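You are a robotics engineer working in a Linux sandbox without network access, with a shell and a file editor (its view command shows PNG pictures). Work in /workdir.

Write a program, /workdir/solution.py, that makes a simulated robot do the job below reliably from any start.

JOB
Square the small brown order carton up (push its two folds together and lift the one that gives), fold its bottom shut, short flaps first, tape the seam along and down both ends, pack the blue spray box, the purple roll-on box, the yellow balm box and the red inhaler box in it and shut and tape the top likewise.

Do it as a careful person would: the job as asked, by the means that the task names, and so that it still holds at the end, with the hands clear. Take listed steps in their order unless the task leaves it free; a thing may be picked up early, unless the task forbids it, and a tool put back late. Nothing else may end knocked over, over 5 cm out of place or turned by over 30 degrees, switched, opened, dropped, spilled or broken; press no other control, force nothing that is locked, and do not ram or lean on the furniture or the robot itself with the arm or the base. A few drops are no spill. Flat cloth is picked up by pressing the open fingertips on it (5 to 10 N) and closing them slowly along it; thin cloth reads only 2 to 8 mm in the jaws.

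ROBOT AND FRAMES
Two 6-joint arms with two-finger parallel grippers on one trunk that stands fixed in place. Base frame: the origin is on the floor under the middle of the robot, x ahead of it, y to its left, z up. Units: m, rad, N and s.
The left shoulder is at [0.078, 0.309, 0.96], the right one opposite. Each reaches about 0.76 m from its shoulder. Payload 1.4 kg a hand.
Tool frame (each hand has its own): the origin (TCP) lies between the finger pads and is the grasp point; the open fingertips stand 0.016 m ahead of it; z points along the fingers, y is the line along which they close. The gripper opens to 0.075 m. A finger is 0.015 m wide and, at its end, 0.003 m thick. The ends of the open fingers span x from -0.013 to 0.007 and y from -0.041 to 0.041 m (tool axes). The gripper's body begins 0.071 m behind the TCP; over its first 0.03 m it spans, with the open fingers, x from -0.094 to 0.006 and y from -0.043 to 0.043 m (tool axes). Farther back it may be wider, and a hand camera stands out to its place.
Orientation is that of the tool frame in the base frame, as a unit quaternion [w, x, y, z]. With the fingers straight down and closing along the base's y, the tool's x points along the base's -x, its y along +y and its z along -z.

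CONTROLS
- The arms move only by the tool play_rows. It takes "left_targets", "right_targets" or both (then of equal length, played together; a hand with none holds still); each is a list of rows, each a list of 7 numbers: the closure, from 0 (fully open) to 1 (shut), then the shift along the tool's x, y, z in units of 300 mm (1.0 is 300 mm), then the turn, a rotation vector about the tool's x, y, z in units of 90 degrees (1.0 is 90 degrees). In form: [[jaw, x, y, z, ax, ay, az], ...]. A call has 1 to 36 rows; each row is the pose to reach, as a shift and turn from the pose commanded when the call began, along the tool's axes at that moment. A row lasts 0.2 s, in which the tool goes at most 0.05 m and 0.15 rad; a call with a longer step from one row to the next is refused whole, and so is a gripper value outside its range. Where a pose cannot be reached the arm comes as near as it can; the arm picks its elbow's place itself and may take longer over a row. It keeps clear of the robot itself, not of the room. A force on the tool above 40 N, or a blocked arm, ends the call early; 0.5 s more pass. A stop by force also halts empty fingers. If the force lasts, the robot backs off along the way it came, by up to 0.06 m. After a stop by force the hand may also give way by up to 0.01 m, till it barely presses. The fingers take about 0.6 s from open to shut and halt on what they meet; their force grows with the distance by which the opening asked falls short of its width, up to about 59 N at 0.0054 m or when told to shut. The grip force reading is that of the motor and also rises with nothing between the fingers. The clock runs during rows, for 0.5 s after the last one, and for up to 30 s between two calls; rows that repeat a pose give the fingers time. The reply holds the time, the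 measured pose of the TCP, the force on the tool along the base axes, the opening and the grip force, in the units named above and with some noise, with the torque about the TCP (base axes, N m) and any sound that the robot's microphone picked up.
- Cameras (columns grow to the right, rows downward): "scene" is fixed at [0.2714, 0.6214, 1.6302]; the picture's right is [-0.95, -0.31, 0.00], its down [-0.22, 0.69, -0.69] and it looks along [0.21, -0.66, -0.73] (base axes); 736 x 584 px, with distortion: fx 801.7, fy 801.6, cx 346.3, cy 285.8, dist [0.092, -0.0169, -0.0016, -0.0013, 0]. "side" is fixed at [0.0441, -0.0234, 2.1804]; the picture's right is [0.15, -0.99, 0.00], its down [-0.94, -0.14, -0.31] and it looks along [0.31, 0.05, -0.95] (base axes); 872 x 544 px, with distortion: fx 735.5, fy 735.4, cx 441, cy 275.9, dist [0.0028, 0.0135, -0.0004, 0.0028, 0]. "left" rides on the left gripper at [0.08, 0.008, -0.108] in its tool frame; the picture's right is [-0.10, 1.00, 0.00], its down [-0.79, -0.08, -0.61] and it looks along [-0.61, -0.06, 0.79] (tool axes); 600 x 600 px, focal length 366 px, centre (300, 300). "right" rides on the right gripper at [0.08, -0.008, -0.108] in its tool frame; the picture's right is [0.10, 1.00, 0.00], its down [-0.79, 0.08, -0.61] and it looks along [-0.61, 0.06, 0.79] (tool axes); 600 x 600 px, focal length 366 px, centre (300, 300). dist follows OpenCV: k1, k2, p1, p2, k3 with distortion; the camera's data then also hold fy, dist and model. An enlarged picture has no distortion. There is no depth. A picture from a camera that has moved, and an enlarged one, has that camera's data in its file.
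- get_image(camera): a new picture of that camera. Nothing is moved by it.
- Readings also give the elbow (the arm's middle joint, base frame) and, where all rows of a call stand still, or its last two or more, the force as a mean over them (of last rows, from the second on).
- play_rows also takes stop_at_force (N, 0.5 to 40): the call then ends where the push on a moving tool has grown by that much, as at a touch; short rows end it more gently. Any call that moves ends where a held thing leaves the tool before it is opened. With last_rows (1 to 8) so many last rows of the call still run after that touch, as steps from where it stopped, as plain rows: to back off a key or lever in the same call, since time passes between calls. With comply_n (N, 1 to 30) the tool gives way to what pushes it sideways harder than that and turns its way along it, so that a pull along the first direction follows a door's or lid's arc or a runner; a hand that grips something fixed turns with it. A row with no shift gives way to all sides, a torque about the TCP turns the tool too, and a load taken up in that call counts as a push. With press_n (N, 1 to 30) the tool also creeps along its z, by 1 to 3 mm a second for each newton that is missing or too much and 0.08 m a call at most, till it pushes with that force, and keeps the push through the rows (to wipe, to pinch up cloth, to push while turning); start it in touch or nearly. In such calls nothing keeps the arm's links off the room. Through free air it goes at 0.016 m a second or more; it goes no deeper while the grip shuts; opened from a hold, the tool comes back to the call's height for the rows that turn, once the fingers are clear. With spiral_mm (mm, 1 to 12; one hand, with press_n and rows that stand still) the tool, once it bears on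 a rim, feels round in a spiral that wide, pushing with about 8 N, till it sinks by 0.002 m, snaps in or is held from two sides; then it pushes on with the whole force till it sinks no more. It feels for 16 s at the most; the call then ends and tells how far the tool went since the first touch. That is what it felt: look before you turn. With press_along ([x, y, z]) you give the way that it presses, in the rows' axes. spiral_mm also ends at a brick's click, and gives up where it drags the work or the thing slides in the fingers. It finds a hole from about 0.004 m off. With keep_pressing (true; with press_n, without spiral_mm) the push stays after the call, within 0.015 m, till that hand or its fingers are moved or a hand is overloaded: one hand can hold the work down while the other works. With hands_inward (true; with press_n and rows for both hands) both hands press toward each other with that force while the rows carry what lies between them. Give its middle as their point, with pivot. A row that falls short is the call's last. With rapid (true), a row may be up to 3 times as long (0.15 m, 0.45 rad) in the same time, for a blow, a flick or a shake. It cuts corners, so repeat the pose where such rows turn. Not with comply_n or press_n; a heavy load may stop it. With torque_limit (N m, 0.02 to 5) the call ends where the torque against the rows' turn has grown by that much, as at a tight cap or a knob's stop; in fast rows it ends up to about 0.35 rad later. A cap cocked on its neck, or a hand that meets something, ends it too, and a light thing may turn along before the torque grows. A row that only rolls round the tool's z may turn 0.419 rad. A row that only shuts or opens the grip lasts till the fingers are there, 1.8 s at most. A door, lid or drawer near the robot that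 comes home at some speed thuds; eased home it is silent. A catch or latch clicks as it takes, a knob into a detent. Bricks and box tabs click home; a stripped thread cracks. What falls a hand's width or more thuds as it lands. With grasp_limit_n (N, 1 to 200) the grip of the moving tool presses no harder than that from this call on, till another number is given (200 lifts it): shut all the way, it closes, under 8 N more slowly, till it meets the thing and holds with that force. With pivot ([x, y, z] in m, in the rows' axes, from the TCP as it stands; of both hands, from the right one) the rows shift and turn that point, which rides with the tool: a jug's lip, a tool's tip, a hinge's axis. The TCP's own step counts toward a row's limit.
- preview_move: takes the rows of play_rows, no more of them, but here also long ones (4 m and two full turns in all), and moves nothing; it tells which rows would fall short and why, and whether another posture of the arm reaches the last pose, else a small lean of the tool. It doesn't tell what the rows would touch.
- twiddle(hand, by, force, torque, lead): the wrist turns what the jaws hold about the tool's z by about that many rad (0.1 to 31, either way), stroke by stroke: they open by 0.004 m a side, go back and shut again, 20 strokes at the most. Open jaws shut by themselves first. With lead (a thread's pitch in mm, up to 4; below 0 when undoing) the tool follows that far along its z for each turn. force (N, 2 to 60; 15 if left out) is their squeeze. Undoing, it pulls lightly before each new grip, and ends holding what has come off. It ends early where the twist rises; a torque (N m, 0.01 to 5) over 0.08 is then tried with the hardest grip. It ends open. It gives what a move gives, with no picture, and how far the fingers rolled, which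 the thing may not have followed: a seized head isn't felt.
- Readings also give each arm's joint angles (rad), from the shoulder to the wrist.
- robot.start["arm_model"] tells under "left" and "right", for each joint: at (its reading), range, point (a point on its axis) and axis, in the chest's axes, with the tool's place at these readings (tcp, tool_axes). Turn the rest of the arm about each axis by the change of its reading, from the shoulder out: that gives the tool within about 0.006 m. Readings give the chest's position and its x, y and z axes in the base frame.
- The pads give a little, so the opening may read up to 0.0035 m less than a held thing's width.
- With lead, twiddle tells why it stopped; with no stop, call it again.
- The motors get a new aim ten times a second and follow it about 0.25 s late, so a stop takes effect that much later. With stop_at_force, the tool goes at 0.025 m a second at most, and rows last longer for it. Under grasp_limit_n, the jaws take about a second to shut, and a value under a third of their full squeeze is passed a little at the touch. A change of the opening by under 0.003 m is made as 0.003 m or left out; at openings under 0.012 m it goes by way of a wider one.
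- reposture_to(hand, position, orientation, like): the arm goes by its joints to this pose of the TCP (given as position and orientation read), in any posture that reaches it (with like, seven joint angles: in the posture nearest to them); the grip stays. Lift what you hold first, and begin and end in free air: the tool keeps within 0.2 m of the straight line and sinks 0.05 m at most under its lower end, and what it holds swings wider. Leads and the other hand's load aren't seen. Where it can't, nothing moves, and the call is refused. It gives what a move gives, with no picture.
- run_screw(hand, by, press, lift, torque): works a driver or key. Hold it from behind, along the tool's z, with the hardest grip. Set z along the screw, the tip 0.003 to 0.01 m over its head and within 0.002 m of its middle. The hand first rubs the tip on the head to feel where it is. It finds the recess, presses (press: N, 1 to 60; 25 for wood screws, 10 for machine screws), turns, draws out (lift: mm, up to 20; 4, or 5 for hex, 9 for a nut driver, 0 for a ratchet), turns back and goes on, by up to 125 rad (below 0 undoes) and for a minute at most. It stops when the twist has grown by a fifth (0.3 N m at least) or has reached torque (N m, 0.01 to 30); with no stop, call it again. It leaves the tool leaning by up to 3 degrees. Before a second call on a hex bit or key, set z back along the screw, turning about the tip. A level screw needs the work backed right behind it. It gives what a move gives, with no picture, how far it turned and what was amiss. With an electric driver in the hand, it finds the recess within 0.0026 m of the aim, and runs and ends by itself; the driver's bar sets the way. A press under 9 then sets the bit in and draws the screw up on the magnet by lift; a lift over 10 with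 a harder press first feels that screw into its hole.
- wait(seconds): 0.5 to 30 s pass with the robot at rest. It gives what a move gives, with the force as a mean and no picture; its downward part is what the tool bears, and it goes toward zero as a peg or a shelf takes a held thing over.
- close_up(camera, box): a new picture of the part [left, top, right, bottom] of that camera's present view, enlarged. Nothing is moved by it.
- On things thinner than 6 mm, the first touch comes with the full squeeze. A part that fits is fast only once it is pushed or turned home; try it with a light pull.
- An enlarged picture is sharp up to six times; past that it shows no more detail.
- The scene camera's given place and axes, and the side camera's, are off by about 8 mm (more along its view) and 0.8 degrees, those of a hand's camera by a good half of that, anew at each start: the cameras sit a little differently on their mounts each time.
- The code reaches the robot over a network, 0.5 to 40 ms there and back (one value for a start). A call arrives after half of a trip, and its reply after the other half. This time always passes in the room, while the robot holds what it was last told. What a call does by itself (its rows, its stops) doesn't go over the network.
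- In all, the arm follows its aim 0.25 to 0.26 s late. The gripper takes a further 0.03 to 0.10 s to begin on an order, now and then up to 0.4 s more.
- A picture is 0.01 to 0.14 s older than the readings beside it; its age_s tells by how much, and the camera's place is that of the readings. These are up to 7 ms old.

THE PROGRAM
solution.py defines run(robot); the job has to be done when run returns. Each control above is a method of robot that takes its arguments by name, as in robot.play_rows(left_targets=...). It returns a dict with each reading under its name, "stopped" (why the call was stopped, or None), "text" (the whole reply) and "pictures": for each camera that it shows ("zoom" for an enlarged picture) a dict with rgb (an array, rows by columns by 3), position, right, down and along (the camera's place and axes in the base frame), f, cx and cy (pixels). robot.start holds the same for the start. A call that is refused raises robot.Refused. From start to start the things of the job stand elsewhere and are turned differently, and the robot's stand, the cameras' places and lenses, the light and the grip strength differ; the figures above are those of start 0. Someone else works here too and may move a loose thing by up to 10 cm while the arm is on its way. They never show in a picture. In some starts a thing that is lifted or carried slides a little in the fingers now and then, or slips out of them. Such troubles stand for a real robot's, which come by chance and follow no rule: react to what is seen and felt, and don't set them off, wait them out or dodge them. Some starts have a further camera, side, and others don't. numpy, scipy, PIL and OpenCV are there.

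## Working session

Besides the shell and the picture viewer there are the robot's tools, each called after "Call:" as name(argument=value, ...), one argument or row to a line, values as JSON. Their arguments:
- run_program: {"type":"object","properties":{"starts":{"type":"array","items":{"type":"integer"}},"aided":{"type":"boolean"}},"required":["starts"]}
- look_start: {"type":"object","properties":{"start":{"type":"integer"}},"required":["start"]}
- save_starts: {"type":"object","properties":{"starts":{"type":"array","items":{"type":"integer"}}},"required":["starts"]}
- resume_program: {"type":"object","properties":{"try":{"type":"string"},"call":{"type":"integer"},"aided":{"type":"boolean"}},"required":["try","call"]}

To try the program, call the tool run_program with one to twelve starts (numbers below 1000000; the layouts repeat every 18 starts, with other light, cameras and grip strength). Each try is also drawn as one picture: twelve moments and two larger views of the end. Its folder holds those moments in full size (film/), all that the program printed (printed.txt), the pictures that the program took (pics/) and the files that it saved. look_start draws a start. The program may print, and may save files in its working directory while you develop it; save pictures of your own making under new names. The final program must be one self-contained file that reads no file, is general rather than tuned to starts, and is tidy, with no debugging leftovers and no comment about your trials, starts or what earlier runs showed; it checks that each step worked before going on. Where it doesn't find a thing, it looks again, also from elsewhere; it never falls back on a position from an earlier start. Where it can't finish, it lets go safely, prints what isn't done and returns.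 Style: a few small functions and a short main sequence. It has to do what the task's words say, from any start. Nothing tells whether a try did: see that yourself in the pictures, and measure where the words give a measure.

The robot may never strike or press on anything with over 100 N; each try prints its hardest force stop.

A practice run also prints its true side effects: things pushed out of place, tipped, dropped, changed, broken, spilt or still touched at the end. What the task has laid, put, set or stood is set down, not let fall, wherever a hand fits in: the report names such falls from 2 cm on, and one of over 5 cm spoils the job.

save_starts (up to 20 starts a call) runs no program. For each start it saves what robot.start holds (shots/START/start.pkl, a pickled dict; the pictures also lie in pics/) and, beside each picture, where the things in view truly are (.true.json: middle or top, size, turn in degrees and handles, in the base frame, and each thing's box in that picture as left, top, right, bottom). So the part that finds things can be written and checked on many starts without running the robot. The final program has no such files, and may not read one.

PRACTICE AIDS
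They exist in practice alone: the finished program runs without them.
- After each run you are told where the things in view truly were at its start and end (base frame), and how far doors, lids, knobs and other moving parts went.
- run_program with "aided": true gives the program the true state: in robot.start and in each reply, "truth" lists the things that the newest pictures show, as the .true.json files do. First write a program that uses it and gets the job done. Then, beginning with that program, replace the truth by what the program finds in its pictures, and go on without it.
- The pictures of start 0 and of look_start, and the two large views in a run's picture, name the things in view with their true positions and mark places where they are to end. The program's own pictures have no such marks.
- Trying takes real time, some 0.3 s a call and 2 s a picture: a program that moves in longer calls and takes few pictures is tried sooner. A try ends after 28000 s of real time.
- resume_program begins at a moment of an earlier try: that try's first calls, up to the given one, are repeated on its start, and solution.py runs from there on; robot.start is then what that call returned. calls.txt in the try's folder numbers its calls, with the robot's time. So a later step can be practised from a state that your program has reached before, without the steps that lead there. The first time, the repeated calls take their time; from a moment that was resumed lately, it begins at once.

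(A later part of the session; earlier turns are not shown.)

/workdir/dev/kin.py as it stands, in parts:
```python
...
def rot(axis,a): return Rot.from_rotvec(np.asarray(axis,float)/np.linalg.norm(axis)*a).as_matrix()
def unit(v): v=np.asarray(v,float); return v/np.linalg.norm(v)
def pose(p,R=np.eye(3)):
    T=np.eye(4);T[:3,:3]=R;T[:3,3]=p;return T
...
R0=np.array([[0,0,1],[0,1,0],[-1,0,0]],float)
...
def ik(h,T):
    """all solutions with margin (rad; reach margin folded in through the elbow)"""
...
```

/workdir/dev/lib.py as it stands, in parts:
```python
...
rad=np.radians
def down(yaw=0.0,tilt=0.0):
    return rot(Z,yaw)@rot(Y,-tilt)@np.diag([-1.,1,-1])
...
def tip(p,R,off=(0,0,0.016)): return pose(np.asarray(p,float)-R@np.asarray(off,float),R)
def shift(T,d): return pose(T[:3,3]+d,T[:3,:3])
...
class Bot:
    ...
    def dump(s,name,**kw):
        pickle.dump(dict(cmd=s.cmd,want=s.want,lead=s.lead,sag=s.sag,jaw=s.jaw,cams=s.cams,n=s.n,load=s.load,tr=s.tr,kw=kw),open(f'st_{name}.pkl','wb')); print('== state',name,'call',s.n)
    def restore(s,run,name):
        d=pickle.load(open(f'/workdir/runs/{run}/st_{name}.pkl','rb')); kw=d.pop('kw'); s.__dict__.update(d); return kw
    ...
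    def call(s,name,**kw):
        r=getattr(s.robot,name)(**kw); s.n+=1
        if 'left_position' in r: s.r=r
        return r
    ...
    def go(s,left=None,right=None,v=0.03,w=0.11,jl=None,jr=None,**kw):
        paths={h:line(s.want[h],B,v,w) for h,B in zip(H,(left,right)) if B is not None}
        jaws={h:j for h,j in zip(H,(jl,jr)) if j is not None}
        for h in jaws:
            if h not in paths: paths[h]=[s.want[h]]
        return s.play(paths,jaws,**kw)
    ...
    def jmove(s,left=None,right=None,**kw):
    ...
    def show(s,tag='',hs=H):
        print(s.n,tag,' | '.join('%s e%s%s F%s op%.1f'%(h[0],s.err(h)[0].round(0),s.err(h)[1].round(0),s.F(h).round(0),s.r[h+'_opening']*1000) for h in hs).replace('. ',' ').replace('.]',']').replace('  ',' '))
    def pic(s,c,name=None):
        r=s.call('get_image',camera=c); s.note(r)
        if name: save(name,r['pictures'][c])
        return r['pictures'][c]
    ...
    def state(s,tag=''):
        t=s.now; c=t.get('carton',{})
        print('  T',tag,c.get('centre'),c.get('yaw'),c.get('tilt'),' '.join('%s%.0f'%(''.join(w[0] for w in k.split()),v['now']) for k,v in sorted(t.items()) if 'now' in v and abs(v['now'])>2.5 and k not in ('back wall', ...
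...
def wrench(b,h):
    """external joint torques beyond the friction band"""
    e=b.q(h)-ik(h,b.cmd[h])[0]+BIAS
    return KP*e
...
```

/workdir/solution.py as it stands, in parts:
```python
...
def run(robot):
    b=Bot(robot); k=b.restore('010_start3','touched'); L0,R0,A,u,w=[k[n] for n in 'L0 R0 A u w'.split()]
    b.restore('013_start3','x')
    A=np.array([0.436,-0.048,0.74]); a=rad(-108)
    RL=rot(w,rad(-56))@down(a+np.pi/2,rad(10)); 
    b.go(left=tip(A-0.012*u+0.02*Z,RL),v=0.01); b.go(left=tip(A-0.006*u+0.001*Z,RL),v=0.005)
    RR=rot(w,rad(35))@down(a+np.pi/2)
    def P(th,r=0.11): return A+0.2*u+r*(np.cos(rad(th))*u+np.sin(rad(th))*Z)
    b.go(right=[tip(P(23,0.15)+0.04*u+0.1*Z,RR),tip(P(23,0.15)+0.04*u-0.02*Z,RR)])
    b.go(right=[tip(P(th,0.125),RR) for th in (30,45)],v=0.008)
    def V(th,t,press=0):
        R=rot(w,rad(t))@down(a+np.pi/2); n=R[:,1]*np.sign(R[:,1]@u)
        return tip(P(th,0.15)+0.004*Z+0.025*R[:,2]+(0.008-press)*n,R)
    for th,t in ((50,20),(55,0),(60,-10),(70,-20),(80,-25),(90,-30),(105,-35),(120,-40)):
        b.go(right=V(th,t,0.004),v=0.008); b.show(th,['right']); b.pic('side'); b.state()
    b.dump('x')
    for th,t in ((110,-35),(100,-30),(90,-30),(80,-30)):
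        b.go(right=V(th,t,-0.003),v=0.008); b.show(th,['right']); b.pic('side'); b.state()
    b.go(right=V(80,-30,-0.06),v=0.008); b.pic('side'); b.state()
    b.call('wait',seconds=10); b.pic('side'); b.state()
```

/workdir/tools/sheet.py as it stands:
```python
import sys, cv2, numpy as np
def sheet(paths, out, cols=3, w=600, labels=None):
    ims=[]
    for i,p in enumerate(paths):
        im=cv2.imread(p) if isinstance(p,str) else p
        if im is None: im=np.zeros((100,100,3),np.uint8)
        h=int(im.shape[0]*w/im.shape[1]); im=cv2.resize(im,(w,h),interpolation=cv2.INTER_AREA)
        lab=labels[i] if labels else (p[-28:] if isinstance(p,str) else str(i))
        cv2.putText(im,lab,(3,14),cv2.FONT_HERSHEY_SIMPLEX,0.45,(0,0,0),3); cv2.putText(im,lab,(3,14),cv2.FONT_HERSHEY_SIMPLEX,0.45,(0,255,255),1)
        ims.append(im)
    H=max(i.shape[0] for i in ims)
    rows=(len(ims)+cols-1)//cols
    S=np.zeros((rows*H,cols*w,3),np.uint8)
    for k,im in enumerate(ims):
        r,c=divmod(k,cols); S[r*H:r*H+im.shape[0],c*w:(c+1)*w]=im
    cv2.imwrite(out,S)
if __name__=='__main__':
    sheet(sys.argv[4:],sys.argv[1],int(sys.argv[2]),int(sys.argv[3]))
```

Call:
resume_program(
  try="013_start3",
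  call=63,
  aided=true,
)

```text
start 3: the program crashed; ended at 86 s after 18 calls; force stops 0; side effects: order carton left is still touched; order carton right is still touched; picture: runs/016_start3/film.png
truly, at the start (base frame, m): small brown order carton middle [0.395, -0.147, 0.742], turned -108.0 degrees; blue spray box middle [0.285, 0.301, 0.757], turned 43.0 degrees; small brown order carton inside top [0.35, -0.133, 0.818], turned -108.0 degrees; purple roll-on box middle [0.448, 0.285, 0.757], turned -118.0 degrees; yellow balm box middle [0.401, 0.141, 0.757], turned 2.0 degrees; red inhaler box middle [0.385, 0.06, 0.781], turned 4.0 degrees; small brown order carton left bottom flap middle [0.319, -0.097, 0.748], turned to 0.0 degrees (shut 90.0, open 0.0); small brown order carton front bottom flap middle [0.308, -0.12, 0.742], turned to 0.0 degrees (shut 90.0, open 0.0); small brown order carton left wall middle [0.403, -0.124, 0.748], turned to 2.0 degrees (shut 90.0, open 0.0); small brown order carton back bottom flap middle [0.262, -0.262, 0.751], turned to 0.0 degrees (shut 90.0, open 0.0); small brown order carton right bottom flap middle [0.258, -0.287, 0.744], turned to -0.0 degrees (shut 90.0, open 0.0); small brown order carton back wall middle [0.349, -0.29, 0.751], turned to 178.0 degrees (shut 90.0, open 0.0); small brown order carton left top flap middle [0.486, -0.15, 0.748], turned to 0.0 degrees (shut 90.0, open 0.0); small brown order carton front top flap middle [0.482, -0.175, 0.742], turned to 0.0 degrees (shut 90.0, open 0.0); small brown order carton right wall middle [0.342, -0.314, 0.744], turned to 2.0 degrees (shut 90.0, open 0.0); carton leaflet middle [0.638, 0.12, 0.873], turned -90.0 degrees
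truly, at the end (base frame, m): small brown order carton middle [0.41, -0.139, 0.743], turned -107.0 degrees; blue spray box middle [0.285, 0.301, 0.757], turned 43.0 degrees; purple roll-on box middle [0.448, 0.285, 0.757], turned -118.0 degrees; yellow balm box middle [0.401, 0.141, 0.757], turned 2.0 degrees; red inhaler box middle [0.442, 0.303, 0.816], turned 50.0 degrees; small brown order carton left wall middle [0.448, -0.024, 0.817], turned to 105.1 degrees (shut 90.0, open 0.0); small brown order carton right wall middle [0.387, -0.218, 0.818], turned to 105.1 degrees (shut 90.0, open 0.0); small brown order carton left bottom flap middle [0.364, 0.002, 0.819], turned to 0.0 degrees (shut 90.0, open 0.0); small brown order carton right top flap middle [0.471, -0.244, 0.815], turned to -0.0 degrees (shut 90.0, open 0.0); small brown order carton left top flap middle [0.53, -0.053, 0.816], turned to 5.1 degrees (shut 90.0, open 0.0); small brown order carton back wall middle [0.425, -0.103, 0.892], turned to 74.9 degrees (shut 90.0, open 0.0); small brown order carton right bottom flap middle [0.304, -0.192, 0.82], turned to -0.0 degrees (shut 90.0, open 0.0); small brown order carton back top flap middle [0.512, -0.13, 0.889], turned to 0.0 degrees (shut 90.0, open 0.0); small brown order carton back bottom flap middle [0.338, -0.076, 0.894], turned to 0.0 degrees (shut 90.0, open 0.0); small brown order carton front bottom flap middle [0.323, -0.112, 0.745], turned to 0.1 degrees (shut 90.0, open 0.0); small brown order carton front top flap middle [0.497, -0.166, 0.742], turned to 1.4 degrees (shut 90.0, open 0.0)
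truly, parts that move: small brown order carton left bottom flap turns from 90 (shut) to 0 (open) degrees: 0 at the start, 0 to 0 on the way, 0 at the end; small brown order carton front bottom flap turns from 90 (shut) to 0 (open) degrees: 0 at the start, 0 to 0.1 on the way, 0.1 at the end; small brown order carton left wall turns from 90 (shut) to 0 (open) degrees: 2 at the start, 2 to 105.1 on the way, 105.1 at the end; small brown order carton back bottom flap turns from 90 (shut) to 0 (open) degrees: 0 at the start, 0 to 0 on the way, 0 at the end; small brown order carton right bottom flap turns from 90 (shut) to 0 (open) degrees: -0 at the start, -0 to -0 on the way, -0 at the end; small brown order carton back wall turns from 90 (shut) to 0 (open) degrees: 178 at the start, 74.9 to 178 on the way, 74.9 at the end; small brown order carton left top flap turns from 90 (shut) to 0 (open) degrees: 0 at the start, 0 to 5.1 on the way, 5.1 at the end; small brown order carton front top flap turns from 90 (shut) to 0 (open) degrees: 0 at the start, 0 to 1.4 on the way, 1.4 at the end
68 50 r e[ 2 -0 1][ 0 -1 0] F[-0 -2 -4] op0.0
  T  [0.408, -0.137, 0.743] -109.0 1 lw50 rw50
70 55 r e[ 1 -2 2][ 0 -1 1] F[-6 -1 -0] op0.0
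  T  [0.408, -0.137, 0.745] -109.0 2 lw53 rw53
72 60 r e[-0 -3 1][-0 -0 0] F[-6 -2 -0] op0.0
  T  [0.407, -0.136, 0.743] -109.0 1 lw57 rw57
74 70 r e[-2 -6 2][-1 0 0] F[-7 -4 -0] op0.0
  T  [0.407, -0.136, 0.744] -109.0 1 lw65 rw65
76 80 r e[-3 -8 4][-1 1 0] F[-6 -4 -0] op0.0
  T  [0.407, -0.137, 0.744] -109.0 1 lw74 rw74
78 90 r e[-2 -7 5][-1 0 1] F[-8 -5 1] op0.0
  T  [0.407, -0.137, 0.744] -109.0 1 lw85 rw85
80 105 r e[10 2 2][ 1 -3 1] F[-9 -6 2] op0.0
  T  [0.41, -0.139, 0.743] -107.0 1 ltf5 lw105 rw105
Traceback (most recent call last):
  File "solution.py", line 17, in run
    b.go(right=V(th,t,0.004),v=0.008); b.show(th,['right']); b.pic('side'); b.state()
    ~~~~^^^^^^^^^^^^^^^^^^^^^^^^^^^^^
  File "/workdir/dev/lib.py", line 76, in go
    return s.play(paths,jaws,**kw)
           ~~~~~~^^^^^^^^^^^^^^^^^
  File "/workdir/dev/lib.py", line 69, in play
    if worst[h][0]<-0.02: raise RuntimeError(f'reach {h} {worst[h]}')
                          ^^^^^^^^^^^^^^^^^^^^^^^^^^^^^^^^^^^^^^^^^^^
RuntimeError: reach right (np.float64(-0.21173972233171257), array([0.4791, 1.0508, 0.8821, 1.7476, 2.0386, 0.9247]))
```

```bash
cd /workdir; python3 - <<'E'
s=open('solution.py').read()
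s=s.replace("((50,20),(55,0),(60,-10),(70,-20),(80,-25),(90,-30),(105,-35),(120,-40))","((50,20),(55,0),(60,-10),(70,-20),(80,-25),(90,-30),(98,-30),(105,-28),(112,-24),(120,-20))")
s=s.replace("((110,-35),(100,-30),(90,-30),(80,-30))","((110,-25),(100,-25),(90,-25),(80,-25))").replace("V(80,-30,-0.06)","V(80,-25,-0.06)")
s=s.replace("b.show(th,['right']); b.pic('side'); b.state()\n    b.dump","b.show(th,['right'])\n        if th>85: b.pic('side'); b.state()\n    b.dump")
s+="    b.dump('y')\n"
open('solution.py','w').write(s)
E
```

```text
(no output)
```

Call:
resume_program(
  try="013_start3",
  call=63,
  aided=true,
)

```text
start 3: the program ran to its end; ended at 107 s after 31 calls; force stops 0; side effects: none; picture: runs/017_start3/film.png
truly, at the start (base frame, m): small brown order carton middle [0.395, -0.147, 0.742], turned -108.0 degrees; blue spray box middle [0.285, 0.301, 0.757], turned 43.0 degrees; small brown order carton inside top [0.35, -0.133, 0.818], turned -108.0 degrees; purple roll-on box middle [0.448, 0.285, 0.757], turned -118.0 degrees; yellow balm box middle [0.401, 0.141, 0.757], turned 2.0 degrees; red inhaler box middle [0.385, 0.06, 0.781], turned 4.0 degrees; small brown order carton left bottom flap middle [0.319, -0.097, 0.748], turned to 0.0 degrees (shut 90.0, open 0.0); small brown order carton front bottom flap middle [0.308, -0.12, 0.742], turned to 0.0 degrees (shut 90.0, open 0.0); small brown order carton left wall middle [0.403, -0.124, 0.748], turned to 2.0 degrees (shut 90.0, open 0.0); small brown order carton back bottom flap middle [0.262, -0.262, 0.751], turned to 0.0 degrees (shut 90.0, open 0.0); small brown order carton right bottom flap middle [0.258, -0.287, 0.744], turned to -0.0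 degrees (shut 90.0, open 0.0); small brown order carton back wall middle [0.349, -0.29, 0.751], turned to 178.0 degrees (shut 90.0, open 0.0); small brown order carton left top flap middle [0.486, -0.15, 0.748], turned to 0.0 degrees (shut 90.0, open 0.0); small brown order carton front top flap middle [0.482, -0.175, 0.742], turned to 0.0 degrees (shut 90.0, open 0.0); small brown order carton right wall middle [0.342, -0.314, 0.744], turned to 2.0 degrees (shut 90.0, open 0.0); carton leaflet middle [0.638, 0.12, 0.873], turned -90.0 degrees
truly, at the end (base frame, m): small brown order carton middle [0.406, -0.137, 0.742], turned -110.0 degrees; blue spray box middle [0.285, 0.301, 0.757], turned 43.0 degrees; purple roll-on box middle [0.448, 0.285, 0.757], turned -118.0 degrees; yellow balm box middle [0.401, 0.141, 0.757], turned 2.0 degrees; red inhaler box middle [0.442, 0.303, 0.816], turned 50.0 degrees; small brown order carton left wall middle [0.426, -0.08, 0.808], turned to 57.0 degrees (shut 90.0, open 0.0); small brown order carton left bottom flap middle [0.344, -0.05, 0.808], turned to 0.0 degrees (shut 90.0, open 0.0); small brown order carton left top flap middle [0.508, -0.11, 0.807], turned to 1.4 degrees (shut 90.0, open 0.0); small brown order carton right wall middle [0.357, -0.271, 0.806], turned to 57.0 degrees (shut 90.0, open 0.0); small brown order carton back wall middle [0.378, -0.214, 0.871], turned to 123.0 degrees (shut 90.0, open 0.0); small brown order carton right top flap middle [0.44, -0.301, 0.805], turned to -0.0 degrees (shut 90.0, open 0.0); small brown order carton front bottom flap middle [0.32, -0.106, 0.742], turned to 0.1 degrees (shut 90.0, open 0.0); small brown order carton back top flap middle [0.464, -0.245, 0.871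], turned to 0.0 degrees (shut 90.0, open 0.0); small brown order carton front top flap middle [0.491, -0.168, 0.742], turned to 0.4 degrees (shut 90.0, open 0.0); small brown order carton right bottom flap middle [0.275, -0.241, 0.805], turned to -0.0 degrees (shut 90.0, open 0.0); small brown order carton back bottom flap middle [0.292, -0.183, 0.871], turned to 0.0 degrees (shut 90.0, open 0.0)
truly, parts that move: small brown order carton left bottom flap turns from 90 (shut) to 0 (open) degrees: 0 at the start, 0 to 0 on the way, 0 at the end; small brown order carton front bottom flap turns from 90 (shut) to 0 (open) degrees: 0 at the start, 0 to 0.1 on the way, 0.1 at the end; small brown order carton left wall turns from 90 (shut) to 0 (open) degrees: 2 at the start, 2 to 115.6 on the way, 57 at the end; small brown order carton back bottom flap turns from 90 (shut) to 0 (open) degrees: 0 at the start, 0 to 0 on the way, 0 at the end; small brown order carton right bottom flap turns from 90 (shut) to 0 (open) degrees: -0 at the start, -0 to -0 on the way, -0 at the end; small brown order carton back wall turns from 90 (shut) to 0 (open) degrees: 178 at the start, 64.4 to 178 on the way, 123 at the end; small brown order carton left top flap turns from 90 (shut) to 0 (open) degrees: 0 at the start, 0 to 4.1 on the way, 1.4 at the end; small brown order carton front top flap turns from 90 (shut) to 0 (open) degrees: 0 at the start, 0 to 0.4 on the way, 0.4 at the end
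68 50 r e[ 3 -0 1][ 0 -1 0] F[-0 -1 -4] op0.0
69 55 r e[ 0 -3 2][-0 -1 0] F[-6 -2 -0] op0.0
70 60 r e[ 0 -3 1][-0 -0 0] F[-8 -1 -1] op0.0
71 70 r e[-2 -6 2][-1 0 0] F[-7 -4 -1] op0.0
72 80 r e[-2 -8 4][-1 1 0] F[-7 -5 -1] op0.0
73 90 r e[-2 -7 5][-1 1 1] F[-7 -5 -0] op0.0
  T  [0.407, -0.137, 0.744] -109.0 1 lw85 rw85
75 98 r e[-2 -7 6][-1 0 0] F[-7 -6 0] op0.0
  T  [0.407, -0.137, 0.744] -109.0 0 lw92 rw92
77 105 r e[-3 -8 6][-2 1 0] F[-8 -6 1] op0.0
  T  [0.407, -0.137, 0.743] -109.0 0 lw100 rw100
79 112 r e[-4 -8 8][-2 1 0] F[-7 -4 3] op0.0
  T  [0.407, -0.137, 0.743] -109.0 1 ltf3 lw106 rw106
81 120 r e[-2 -5 10][-1 0 -0] F[-7 -5 2] op0.0
  T  [0.407, -0.137, 0.743] -109.0 1 ltf4 lw116 rw116
== state x call 82
83 110 r e[-3 -1 0][-0 1 0] F[6 4 1] op0.0
  T  [0.405, -0.137, 0.742] -110.0 0 lw108 rw108
85 100 r e[-3 -1 -1][-0 1 -0] F[8 3 0] op0.0
  T  [0.405, -0.138, 0.742] -110.0 0 lw98 rw98
87 90 r e[-4 0 -1][-1 1 -0] F[6 4 1] op0.0
  T  [0.405, -0.137, 0.742] -110.0 0 lw88 rw88
89 80 r e[-4 0 -1][-0 1 -0] F[6 3 0] op0.0
  T  [0.405, -0.137, 0.742] -110.0 0 lw77 rw77
  T  [0.406, -0.137, 0.742] -110.0 0 lw57 rw57
  T  [0.406, -0.137, 0.742] -110.0 0 lw57 rw57
== state y call 94
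```

```bash
cd /workdir; cat > solution.py <<'E'
import sys; sys.path.insert(0,'/workdir/dev')
from lib import *
def run(robot):
    b=Bot(robot); k=b.restore('010_start3','touched'); L0,R0,A,u,w=[k[n] for n in 'L0 R0 A u w'.split()]
    b.restore('017_start3','x')
    A=np.array([0.436,-0.048,0.74]); a=rad(-108)
    def P(th,r=0.11): return A+0.2*u+r*(np.cos(rad(th))*u+np.sin(rad(th))*Z)
    def V(th,t,press=0):
        R=rot(w,rad(t))@down(a+np.pi/2); n=R[:,1]*np.sign(R[:,1]@u)
        return tip(P(th,0.15)+0.004*Z+0.025*R[:,2]+(0.008-press)*n,R)
    for i in range(3): b.call('wait',seconds=30)
    b.pic('side'); b.state()
    for th,t in ((110,-25),(100,-25),(90,-25),(80,-25)):
        b.go(right=V(th,t,-0.003),v=0.008); b.show(th,['right']); b.pic('side'); b.state()
    b.go(right=V(80,-25,-0.06),v=0.008); b.pic('side'); b.state()
    b.call('wait',seconds=10); b.pic('side'); b.state()
    b.dump('y')
E
```

```text
(no output)
```

Call:
resume_program(
  try="017_start3",
  call=82,
  aided=true,
)

```text
start 3: the program ran to its end; ended at 199 s after 16 calls; force stops 0; side effects: none; picture: runs/018_start3/film.png
truly, at the start (base frame, m): small brown order carton middle [0.395, -0.147, 0.742], turned -108.0 degrees; blue spray box middle [0.285, 0.301, 0.757], turned 43.0 degrees; small brown order carton inside top [0.35, -0.133, 0.818], turned -108.0 degrees; purple roll-on box middle [0.448, 0.285, 0.757], turned -118.0 degrees; yellow balm box middle [0.401, 0.141, 0.757], turned 2.0 degrees; red inhaler box middle [0.385, 0.06, 0.781], turned 4.0 degrees; small brown order carton left bottom flap middle [0.319, -0.097, 0.748], turned to 0.0 degrees (shut 90.0, open 0.0); small brown order carton front bottom flap middle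 [0.308, -0.12, 0.742], turned to 0.0 degrees (shut 90.0, open 0.0); small brown order carton left wall middle [0.403, -0.124, 0.748], turned to 2.0 degrees (shut 90.0, open 0.0); small brown order carton back bottom flap middle [0.262, -0.262, 0.751], turned to 0.0 degrees (shut 90.0, open 0.0); small brown order carton right bottom flap middle [0.258, -0.287, 0.744], turned to -0.0 degrees (shut 90.0, open 0.0); small brown order carton back wall middle [0.349, -0.29, 0.751], turned to 178.0 degrees (shut 90.0, open 0.0); small brown order carton left top flap middle [0.486, -0.15, 0.748], turned to 0.0 degrees (shut 90.0, open 0.0); small brown order carton front top flap middle [0.482, -0.175, 0.742], turned to 0.0 degrees (shut 90.0, open 0.0); small brown order carton right wall middle [0.342, -0.314, 0.744], turned to 2.0 degrees (shut 90.0, open 0.0); carton leaflet middle [0.638, 0.12, 0.873], turned -90.0 degrees
truly, at the end (base frame, m): small brown order carton middle [0.406, -0.139, 0.742], turned -110.0 degrees; blue spray box middle [0.285, 0.301, 0.757], turned 43.0 degrees; purple roll-on box middle [0.448, 0.285, 0.757], turned -118.0 degrees; yellow balm box middle [0.401, 0.141, 0.757], turned 2.0 degrees; red inhaler box middle [0.442, 0.303, 0.816], turned 50.0 degrees; small brown order carton left wall middle [0.432, -0.065, 0.816], turned to 72.3 degrees (shut 90.0, open 0.0); small brown order carton left bottom flap middle [0.35, -0.035, 0.816], turned to -0.0 degrees (shut 90.0, open 0.0); small brown order carton left top flap middle [0.514, -0.095, 0.815], turned to 1.4 degrees (shut 90.0, open 0.0); small brown order carton right wall middle [0.364, -0.256, 0.815], turned to 72.3 degrees (shut 90.0, open 0.0); small brown order carton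 right top flap middle [0.446, -0.286, 0.814], turned to -0.0 degrees (shut 90.0, open 0.0); small brown order carton front bottom flap middle [0.32, -0.108, 0.742], turned to 0.1 degrees (shut 90.0, open 0.0); small brown order carton front top flap middle [0.492, -0.17, 0.742], turned to 0.3 degrees (shut 90.0, open 0.0); small brown order carton back wall middle [0.39, -0.182, 0.888], turned to 107.7 degrees (shut 90.0, open 0.0); small brown order carton right bottom flap middle [0.281, -0.227, 0.814], turned to -0.0 degrees (shut 90.0, open 0.0); small brown order carton back top flap middle [0.476, -0.213, 0.888], turned to 0.0 degrees (shut 90.0, open 0.0); small brown order carton back bottom flap middle [0.304, -0.151, 0.888], turned to 0.0 degrees (shut 90.0, open 0.0)
truly, parts that move: small brown order carton left bottom flap turns from 90 (shut) to 0 (open) degrees: 0 at the start, 0 to 0 on the way, -0 at the end; small brown order carton front bottom flap turns from 90 (shut) to 0 (open) degrees: 0 at the start, 0 to 0.1 on the way, 0.1 at the end; small brown order carton left wall turns from 90 (shut) to 0 (open) degrees: 2 at the start, 2 to 119.6 on the way, 72.3 at the end; small brown order carton back bottom flap turns from 90 (shut) to 0 (open) degrees: 0 at the start, 0 to 0 on the way, 0 at the end; small brown order carton right bottom flap turns from 90 (shut) to 0 (open) degrees: -0 at the start, -0 to -0 on the way, -0 at the end; small brown order carton back wall turns from 90 (shut) to 0 (open) degrees: 178 at the start, 60.4 to 178 on the way, 107.7 at the end; small brown order carton left top flap turns from 90 (shut) to 0 (open) degrees: 0 at the start, 0 to 4.1 on the way, 1.4 at the end; small brown order carton front top flap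 turns from 90 (shut) to 0 (open) degrees: 0 at the start, 0 to 0.4 on the way, 0.3 at the end
  T  [0.407, -0.138, 0.743] -109.0 1 ltf4 lw120 rw120
87 110 r e[-2 -1 -3][-0 1 -0] F[6 4 0] op0.0
  T  [0.405, -0.139, 0.742] -110.0 0 lw109 rw109
89 100 r e[-3 0 -2][-0 1 -0] F[ 6 4 -0] op0.0
  T  [0.406, -0.139, 0.742] -110.0 0 lw99 rw99
91 90 r e[-3 1 -2][-0 1 -0] F[7 4 1] op0.0
  T  [0.406, -0.139, 0.742] -110.0 0 lw89 rw89
93 80 r e[-3 1 -1][-0 0 -0] F[6 4 1] op0.0
  T  [0.406, -0.139, 0.742] -110.0 0 lw78 rw78
  T  [0.406, -0.139, 0.742] -110.0 0 lw72 rw72
  T  [0.406, -0.139, 0.742] -110.0 0 lw72 rw72
== state y call 98
```

```bash
cd /workdir
sed -i 's/range(3): b.call/range(12): b.call/' solution.py
```

```text
(no output)
```

Call:
resume_program(
  try="017_start3",
  call=82,
  aided=true,
)

```text
start 3: the program ran to its end; ended at 474 s after 25 calls; force stops 0; side effects: none; picture: runs/019_start3/film.png
truly, at the start (base frame, m): small brown order carton middle [0.395, -0.147, 0.742], turned -108.0 degrees; blue spray box middle [0.285, 0.301, 0.757], turned 43.0 degrees; small brown order carton inside top [0.35, -0.133, 0.818], turned -108.0 degrees; purple roll-on box middle [0.448, 0.285, 0.757], turned -118.0 degrees; yellow balm box middle [0.401, 0.141, 0.757], turned 2.0 degrees; red inhaler box middle [0.385, 0.06, 0.781], turned 4.0 degrees; small brown order carton left bottom flap middle [0.319, -0.097, 0.748], turned to 0.0 degrees (shut 90.0, open 0.0); small brown order carton front bottom flap middle [0.308, -0.12, 0.742], turned to 0.0 degrees (shut 90.0, open 0.0); small brown order carton left wall middle [0.403, -0.124, 0.748], turned to 2.0 degrees (shut 90.0, open 0.0); small brown order carton back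 bottom flap middle [0.262, -0.262, 0.751], turned to 0.0 degrees (shut 90.0, open 0.0); small brown order carton right bottom flap middle [0.258, -0.287, 0.744], turned to -0.0 degrees (shut 90.0, open 0.0); small brown order carton back wall middle [0.349, -0.29, 0.751], turned to 178.0 degrees (shut 90.0, open 0.0); small brown order carton left top flap middle [0.486, -0.15, 0.748], turned to 0.0 degrees (shut 90.0, open 0.0); small brown order carton front top flap middle [0.482, -0.175, 0.742], turned to 0.0 degrees (shut 90.0, open 0.0); small brown order carton right wall middle [0.342, -0.314, 0.744], turned to 2.0 degrees (shut 90.0, open 0.0); carton leaflet middle [0.638, 0.12, 0.873], turned -90.0 degrees
truly, at the end (base frame, m): small brown order carton middle [0.406, -0.142, 0.742], turned -109.0 degrees; blue spray box middle [0.285, 0.301, 0.757], turned 43.0 degrees; purple roll-on box middle [0.448, 0.285, 0.757], turned -118.0 degrees; yellow balm box middle [0.401, 0.141, 0.757], turned 2.0 degrees; red inhaler box middle [0.442, 0.303, 0.816], turned 50.0 degrees; small brown order carton left wall middle [0.433, -0.064, 0.817], turned to 74.9 degrees (shut 90.0, open 0.0); small brown order carton left bottom flap middle [0.351, -0.035, 0.817], turned to -0.0 degrees (shut 90.0, open 0.0); small brown order carton left top flap middle [0.515, -0.094, 0.816], turned to 1.4 degrees (shut 90.0, open 0.0); small brown order carton right wall middle [0.365, -0.256, 0.816], turned to 74.9 degrees (shut 90.0, open 0.0); small brown order carton right top flap middle [0.448, -0.285, 0.815], turned to -0.0 degrees (shut 90.0, open 0.0); small brown order carton front bottom flap middle [0.32, -0.111, 0.742], turned to 0.0 degrees (shut 90.0, open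 0.0); small brown order carton front top flap middle [0.492, -0.172, 0.742], turned to 0.2 degrees (shut 90.0, open 0.0); small brown order carton right bottom flap middle [0.283, -0.227, 0.815], turned to -0.0 degrees (shut 90.0, open 0.0); small brown order carton back wall middle [0.393, -0.178, 0.89], turned to 105.1 degrees (shut 90.0, open 0.0); small brown order carton back top flap middle [0.479, -0.209, 0.89], turned to 0.0 degrees (shut 90.0, open 0.0); small brown order carton back bottom flap middle [0.307, -0.148, 0.89], turned to 0.0 degrees (shut 90.0, open 0.0)
truly, parts that move: small brown order carton left bottom flap turns from 90 (shut) to 0 (open) degrees: 0 at the start, 0 to 0 on the way, -0 at the end; small brown order carton front bottom flap turns from 90 (shut) to 0 (open) degrees: 0 at the start, 0 to 0.1 on the way, 0 at the end; small brown order carton left wall turns from 90 (shut) to 0 (open) degrees: 2 at the start, 2 to 121.7 on the way, 74.9 at the end; small brown order carton back bottom flap turns from 90 (shut) to 0 (open) degrees: 0 at the start, 0 to 0 on the way, 0 at the end; small brown order carton right bottom flap turns from 90 (shut) to 0 (open) degrees: -0 at the start, -0 to -0 on the way, -0 at the end; small brown order carton back wall turns from 90 (shut) to 0 (open) degrees: 178 at the start, 58.3 to 178 on the way, 105.1 at the end; small brown order carton left top flap turns from 90 (shut) to 0 (open) degrees: 0 at the start, 0 to 4.1 on the way, 1.4 at the end; small brown order carton front top flap turns from 90 (shut) to 0 (open) degrees: 0 at the start, 0 to 0.4 on the way, 0.2 at the end
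  T  [0.406, -0.141, 0.742] -109.0 0 lw122 rw122
96 110 r e[-1 -0 -2][-0 1 -0] F[ 8 4 -0] op0.0
  T  [0.406, -0.142, 0.742] -109.0 0 lw109 rw109
98 100 r e[-3 0 -2][-0 1 -0] F[ 6 4 -1] op0.0
  T  [0.406, -0.142, 0.742] -109.0 0 lw100 rw100
100 90 r e[-3 1 -1][-0 1 -0] F[ 6 3 -1] op0.0
  T  [0.406, -0.142, 0.742] -109.0 0 lw90 rw90
102 80 r e[-2 2 -1][ 0 0 -0] F[7 3 0] op0.0
  T  [0.406, -0.142, 0.742] -109.0 0 lw80 rw80
  T  [0.406, -0.142, 0.742] -109.0 0 lw75 rw75
  T  [0.406, -0.142, 0.742] -109.0 0 lw75 rw75
== state y call 107
```

```bash
cd /workdir
ls runs/00[2-6]*/my_*.png; cat shots/4/pics/000_right.true.json | python3 -c "
import json,sys
for t in json.load(sys.stdin)['things']:
    if 'carton ' not in t['name']: print(t)"; python3 - <<'E'
import pickle,glob,json
for f in sorted(glob.glob('/workdir/shots/*/pics/*.true.json')):
    for t in json.load(open(f))['things']:
        if 'tape' in t['name']: print(f.split('/')[3],t); break
E
```

```text
runs/005_start3/my_g0.png
runs/005_start3/my_g1.png
runs/005_start3/my_g2.png
runs/005_start3/my_g3.png
runs/006_start3/my_h0.png
runs/006_start3/my_h1.png
runs/006_start3/my_h2.png
runs/006_start3/my_h3.png
runs/006_start3/my_h4.png
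runs/006_start3/my_h5.png
runs/006_start3/my_z0.png
runs/006_start3/my_z1.png
runs/006_start3/my_z2.png
runs/006_start3/my_z3.png
runs/006_start3/my_z4.png
runs/006_start3/my_z5.png
{'name': 'small brown order carton', 'centre': [0.51, -0.115, 0.742], 'size': [0.2, 0.106, 0.004], 'yaw': -90.0, 'tilt': 0, 'foot_top_z': [0.74, 0.743]}
{'name': 'blue spray box', 'centre': [0.475, 0.265, 0.781], 'size': [0.128, 0.035, 0.082], 'yaw': 0.0, 'tilt': 0, 'foot_top_z': [0.74, 0.822], 'box': [523, 265, 600, 381]}
{'name': 'purple roll-on box', 'centre': [0.479, 0.197, 0.781], 'size': [0.128, 0.035, 0.082], 'yaw': 0.0, 'tilt': 0, 'foot_top_z': [0.74, 0.822], 'box': [470, 266, 559, 380]}
{'name': 'yellow balm box', 'centre': [0.541, 0.129, 0.757], 'size': [0.128, 0.035, 0.082], 'yaw': 0.0, 'tilt': 90, 'foot_top_z': [0.74, 0.775], 'box': [436, 302, 481, 341]}
{'name': 'red inhaler box', 'centre': [0.479, 0.061, 0.781], 'size': [0.128, 0.035, 0.082], 'yaw': 0.0, 'tilt': 0, 'foot_top_z': [0.74, 0.822], 'box': [371, 263, 437, 380]}
7 {'name': 'red tape gun', 'centre': [0.449, -0.571, 0.769], 'size': [0.307, 0.125, 0.058], 'yaw': 10.0, 'tilt': 0, 'foot_top_z': [0.74, 0.798], 'handles': [[0.36, -0.604, 0.769]]}
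7 {'name': 'red tape gun', 'centre': [0.449, -0.571, 0.769], 'size': [0.307, 0.125, 0.058], 'yaw': 10.0, 'tilt': 0, 'foot_top_z': [0.74, 0.798], 'handles': [[0.36, -0.604, 0.769]], 'box': [0, 211, 7, 250]}
7 {'name': 'red tape gun', 'centre': [0.449, -0.571, 0.769], 'size': [0.307, 0.125, 0.058], 'yaw': 10.0, 'tilt': 0, 'foot_top_z': [0.74, 0.798], 'handles': [[0.36, -0.604, 0.769]], 'box': [350, 25, 495, 95]}
7 {'name': 'red tape gun', 'centre': [0.449, -0.571, 0.769], 'size': [0.307, 0.125, 0.058], 'yaw': 10.0, 'tilt': 0, 'foot_top_z': [0.74, 0.798], 'handles': [[0.36, -0.604, 0.769]], 'box': [278, 15, 419, 91]}
8 {'name': 'red tape gun', 'centre': [0.09, -0.545, 0.769], 'size': [0.307, 0.125, 0.058], 'yaw': -35.0, 'tilt': 0, 'foot_top_z': [0.74, 0.798], 'handles': [[0.004, -0.505, 0.769]]}
8 {'name': 'red tape gun', 'centre': [0.09, -0.545, 0.769], 'size': [0.307, 0.125, 0.058], 'yaw': -35.0, 'tilt': 0, 'foot_top_z': [0.74, 0.798], 'handles': [[0.004, -0.505, 0.769]]}
8 {'name': 'red tape gun', 'centre': [0.09, -0.545, 0.769], 'size': [0.307, 0.125, 0.058], 'yaw': -35.0, 'tilt': 0, 'foot_top_z': [0.74, 0.798], 'handles': [[0.004, -0.505, 0.769]], 'box': [456, 54, 536, 140]}
8 {'name': 'red tape gun', 'centre': [0.09, -0.545, 0.769], 'size': [0.307, 0.125, 0.058], 'yaw': -35.0, 'tilt': 0, 'foot_top_z': [0.74, 0.798], 'handles': [[0.004, -0.505, 0.769]], 'box': [662, 163, 750, 248]}
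```

```bash
cd /workdir; python3 tools/sheet.py v/a.png 4 470 runs/006_start3/my_h[0-3].png runs/006_start3/my_z[0-3].png; python3 -c "
import cv2
a=cv2.imread('/workdir/shots/4/pics/000_left.png'); print(a.shape)"; ls runs/00[3-5]*/pics | head -60
```

```text
(600, 600, 3)
runs/003_start4/pics:
000_left.json
000_left.png
000_right.json
000_right.png
000_scene.json
000_scene.png
000_side.json
000_side.png
006_right.json
006_right.png
008_right.json
008_right.png
010_right.json
010_right.png
013_right.json
013_right.png
015_right.json
015_right.png
017_right.json
017_right.png
020_right.json
020_right.png
022_right.json
022_right.png
024_right.json
024_right.png

runs/004_start22/pics:
000_left.json
000_left.png
000_right.json
000_right.png
000_scene.json
000_scene.png
000_side.json
000_side.png

runs/004_start4/pics:
000_left.json
000_left.png
000_right.json
000_right.png
000_scene.json
000_scene.png
000_side.json
000_side.png

runs/005_start3/pics:
000_left.json
000_left.png
000_right.json
000_right.png
000_scene.json
000_scene.png
000_side.json
000_side.png
003_zoom.json
003_zoom.png
006_zoom.json
```

View /workdir/v/a.png

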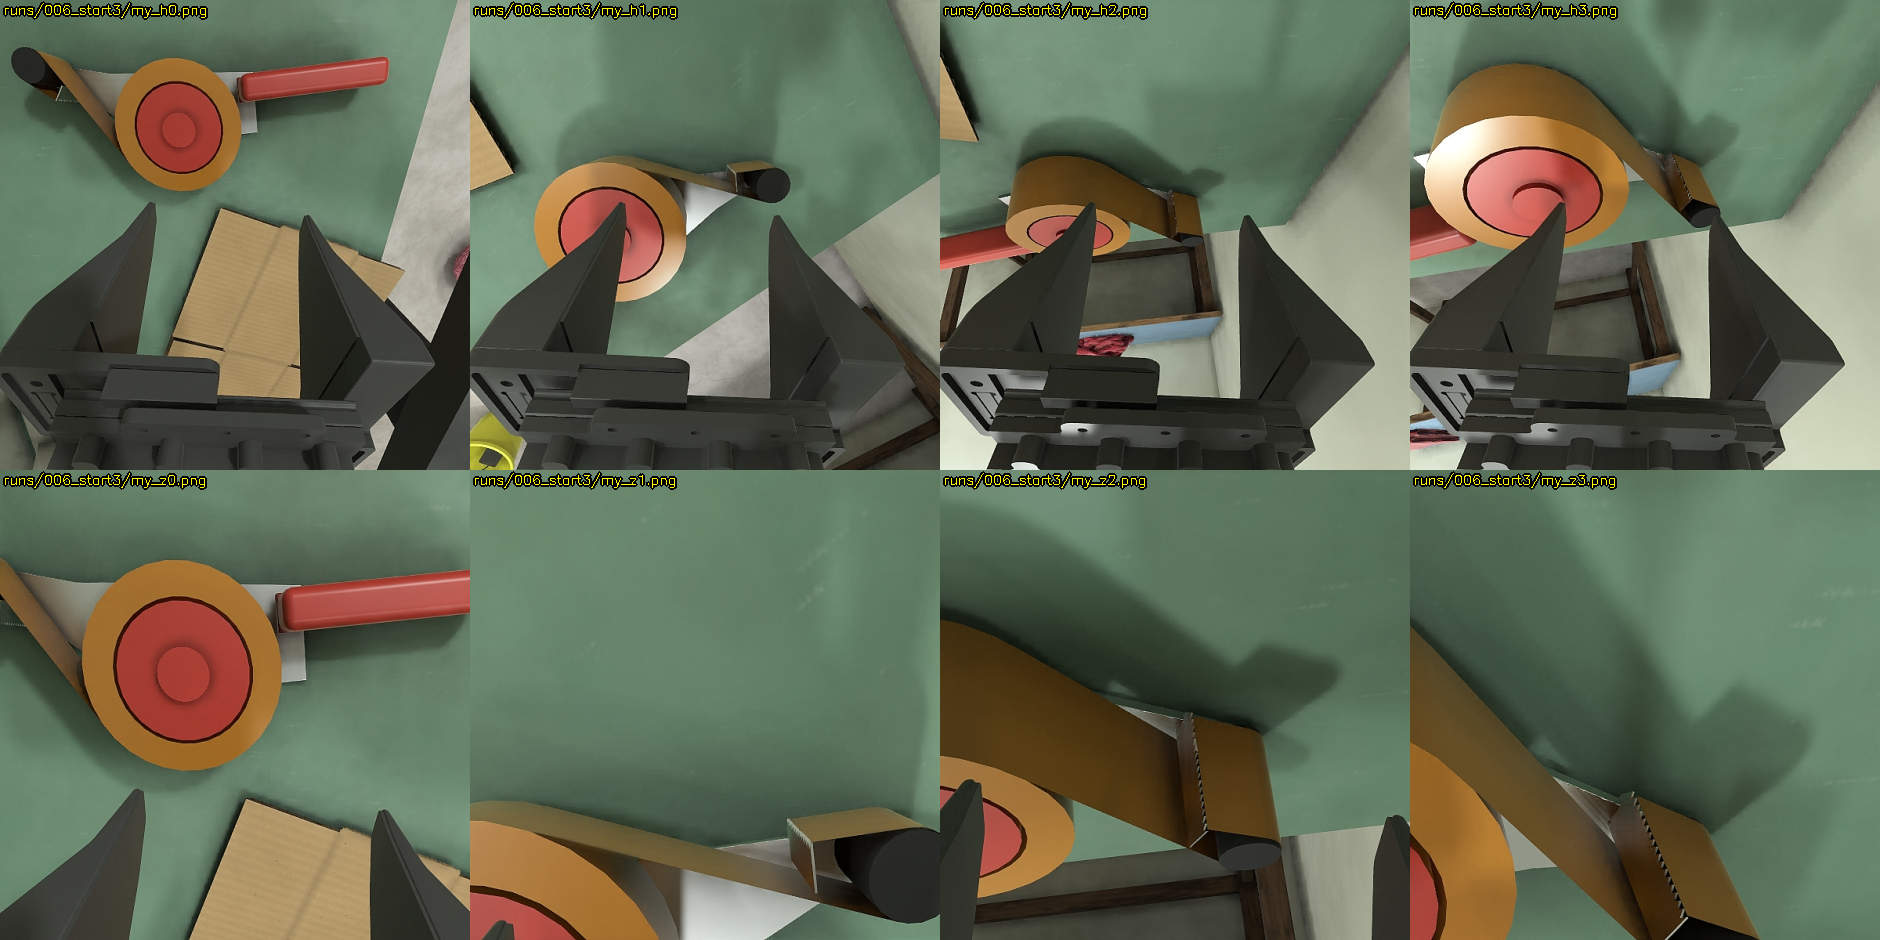

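```bash
cd /workdir; cat > dev/gun.py <<'E'
from lib import *
ROLLER=np.array([0.1415,-0.0505,0]); 
def gunpose(t): return pose(t['centre'],rot(Z,rad(t['yaw'])))
def gripT(a=-0.06,tilt=20,dz=-0.006): return pose([a,-0.017,dz],down(0,rad(tilt)))
def gun_at(P,n,d,phi):
    """gun pose with roller centre at P; n surface normal, d travel direction; phi contact direction in gun frame"""
    # gun frame at phi=-90: a=-d, b=n
    c=np.cross(-d,n); R=np.column_stack([-d,n,c])@rot(Z,-rad(phi+90))
    return pose(P-R@ROLLER,R)
E
cat > /tmp/t.py <<'E'
import sys; sys.path.insert(0,'/workdir/dev')
from gun import *
G=pose([0.449,-0.521,0.769],rot(Z,rad(10)))
print(ik('right',G@gripT()))
for d in (-X,Y,unit(Y-X)):
  for P in ([0.5,-0.3,0.765],[0.35,-0.3,0.765],[0.4,-0.4,0.765],[0.4,-0.2,0.765]):
    print(d,P,[round(ik('right',gun_at(np.array(P),Z,d,phi)@gripT())[1],2) for phi in (-80,-60,-30,0,30)])
E
python3 /tmp/t.py
```

```text
(array([-0.6685,  0.6962,  1.7831,  0.4247,  1.3126, -0.8121]), np.float64(1.111155706549522))
[-1. -0. -0.] [0.5, -0.3, 0.765] [np.float64(0.0), np.float64(0.13), np.float64(-0.02), np.float64(-0.67), np.float64(-1.25)]
[-1. -0. -0.] [0.35, -0.3, 0.765] [np.float64(0.25), np.float64(0.15), np.float64(0.01), np.float64(-0.18), np.float64(-0.62)]
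[-1. -0. -0.] [0.4, -0.4, 0.765] [np.float64(-0.16), np.float64(-0.2), np.float64(-0.34), np.float64(-0.71), np.float64(-0.93)]
[-1. -0. -0.] [0.4, -0.2, 0.765] [np.float64(0.09), np.float64(0.15), np.float64(0.27), np.float64(0.24), np.float64(-0.57)]
[0. 1. 0.] [0.5, -0.3, 0.765] [np.float64(-0.07), np.float64(-0.21), np.float64(-0.68), np.float64(-1.04), np.float64(-0.75)]
[0. 1. 0.] [0.35, -0.3, 0.765] [np.float64(-0.27), np.float64(-0.48), np.float64(-0.8), np.float64(-0.99), np.float64(-0.98)]
[0. 1. 0.] [0.4, -0.4, 0.765] [np.float64(-0.74), np.float64(-0.36), np.float64(-0.55), np.float64(-0.83), np.float64(-1.08)]
[0. 1. 0.] [0.4, -0.2, 0.765] [np.float64(-0.0), np.float64(-0.57), np.float64(-0.95), np.float64(-0.95), np.float64(-0.65)]
[-0.7071  0.7071  0.    ] [0.5, -0.3, 0.765] [np.float64(-0.96), np.float64(-0.33), np.float64(-0.22), np.float64(-0.4), np.float64(-0.49)]
[-0.7071  0.7071  0.    ] [0.35, -0.3, 0.765] [np.float64(-2.41), np.float64(-2.12), np.float64(-0.05), np.float64(0.03), np.float64(0.15)]
[-0.7071  0.7071  0.    ] [0.4, -0.4, 0.765] [np.float64(-1.48), np.float64(-0.28), np.float64(0.32), np.float64(0.31), np.float64(0.07)]
[-0.7071  0.7071  0.    ] [0.4, -0.2, 0.765] [np.float64(-1.16), np.float64(-0.83), np.float64(-0.42), np.float64(-0.64), np.float64(-0.8)]
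```

```bash
cd /workdir; cat > /tmp/t.py <<'E'
import sys; sys.path.insert(0,'/workdir/dev')
from gun import *
for yaw in (0,-10,-20,10):
  d=rot(Z,rad(yaw))@-X
  for P in ([0.47,-0.24,0.765],[0.35,-0.24,0.765],[0.35,-0.24,0.82]):
    print(yaw,P,[float(round(ik('right',gun_at(np.array(P),Z,d,phi)@gripT())[1],2)) for phi in (-80,-60,-45,-30,0,30)])
print(ik('right',gun_at(np.array([0.45,-0.24,0.765]),Z,-X,-50)@gripT()))
E
python3 /tmp/t.py
cat > solution.py <<'E'
import sys; sys.path.insert(0,'/workdir/dev')
from gun import *
def gs(b):
    print('  gun',b.now.get('red tape gun'))
def run(robot):
    b=Bot(robot)
    G=pose([0.449,-0.521,0.769],rot(Z,rad(10))); g=gripT()
    b.jmove(right=shift(G@g,0.1*Z)); b.go(right=shift(G@g,0.04*Z)); b.go(right=G@g,v=0.01); b.show('at',['right']); b.pic('right','g0'); gs(b)
    b.go(jr=1); b.show('grip',['right'])
    b.go(right=shift(G@g,0.08*Z),v=0.01); b.show('lift',['right']); b.pic('right','g1'); gs(b); b.pic('side','g2'); gs(b)
    print(wrench(b,'right'),b.r['right_ft_torque'])
    b.go(right=shift(G@g,0.05*Z),v=0.01); b.show('lower',['right']);print(wrench(b,'right'),b.r['right_ft_torque'])
    b.dump('held')
E
```

```text
0 [0.47, -0.24, 0.765] [0.11, 0.17, 0.23, 0.29, -0.17, -0.78]
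0 [0.35, -0.24, 0.765] [0.48, 0.38, 0.32, 0.28, 0.07, -0.37]
0 [0.35, -0.24, 0.82] [0.3, 0.12, 0.07, 0.05, -0.12, -0.52]
-10 [0.47, -0.24, 0.765] [-0.5, 0.19, 0.24, 0.27, 0.32, -0.52]
-10 [0.35, -0.24, 0.765] [0.32, 0.22, 0.23, 0.28, 0.36, -0.12]
-10 [0.35, -0.24, 0.82] [0.27, 0.22, 0.23, 0.28, 0.17, -0.26]
-20 [0.47, -0.24, 0.765] [-1.04, -0.07, 0.27, 0.25, 0.26, -0.11]
-20 [0.35, -0.24, 0.765] [-2.44, -1.37, -0.04, 0.25, 0.32, 0.2]
-20 [0.35, -0.24, 0.82] [-2.03, -0.14, 0.12, 0.29, 0.32, 0.04]
10 [0.47, -0.24, 0.765] [-0.0, 0.06, 0.03, -0.07, -0.73, -1.05]
10 [0.35, -0.24, 0.765] [0.27, 0.17, 0.1, 0.04, -0.16, -0.62]
10 [0.35, -0.24, 0.82] [0.11, -0.04, -0.12, -0.16, -0.33, -0.78]
(array([-0.4052,  0.5035,  2.2055,  0.9655,  0.2581,  0.12  ]), np.float64(0.22318067138687225))
```

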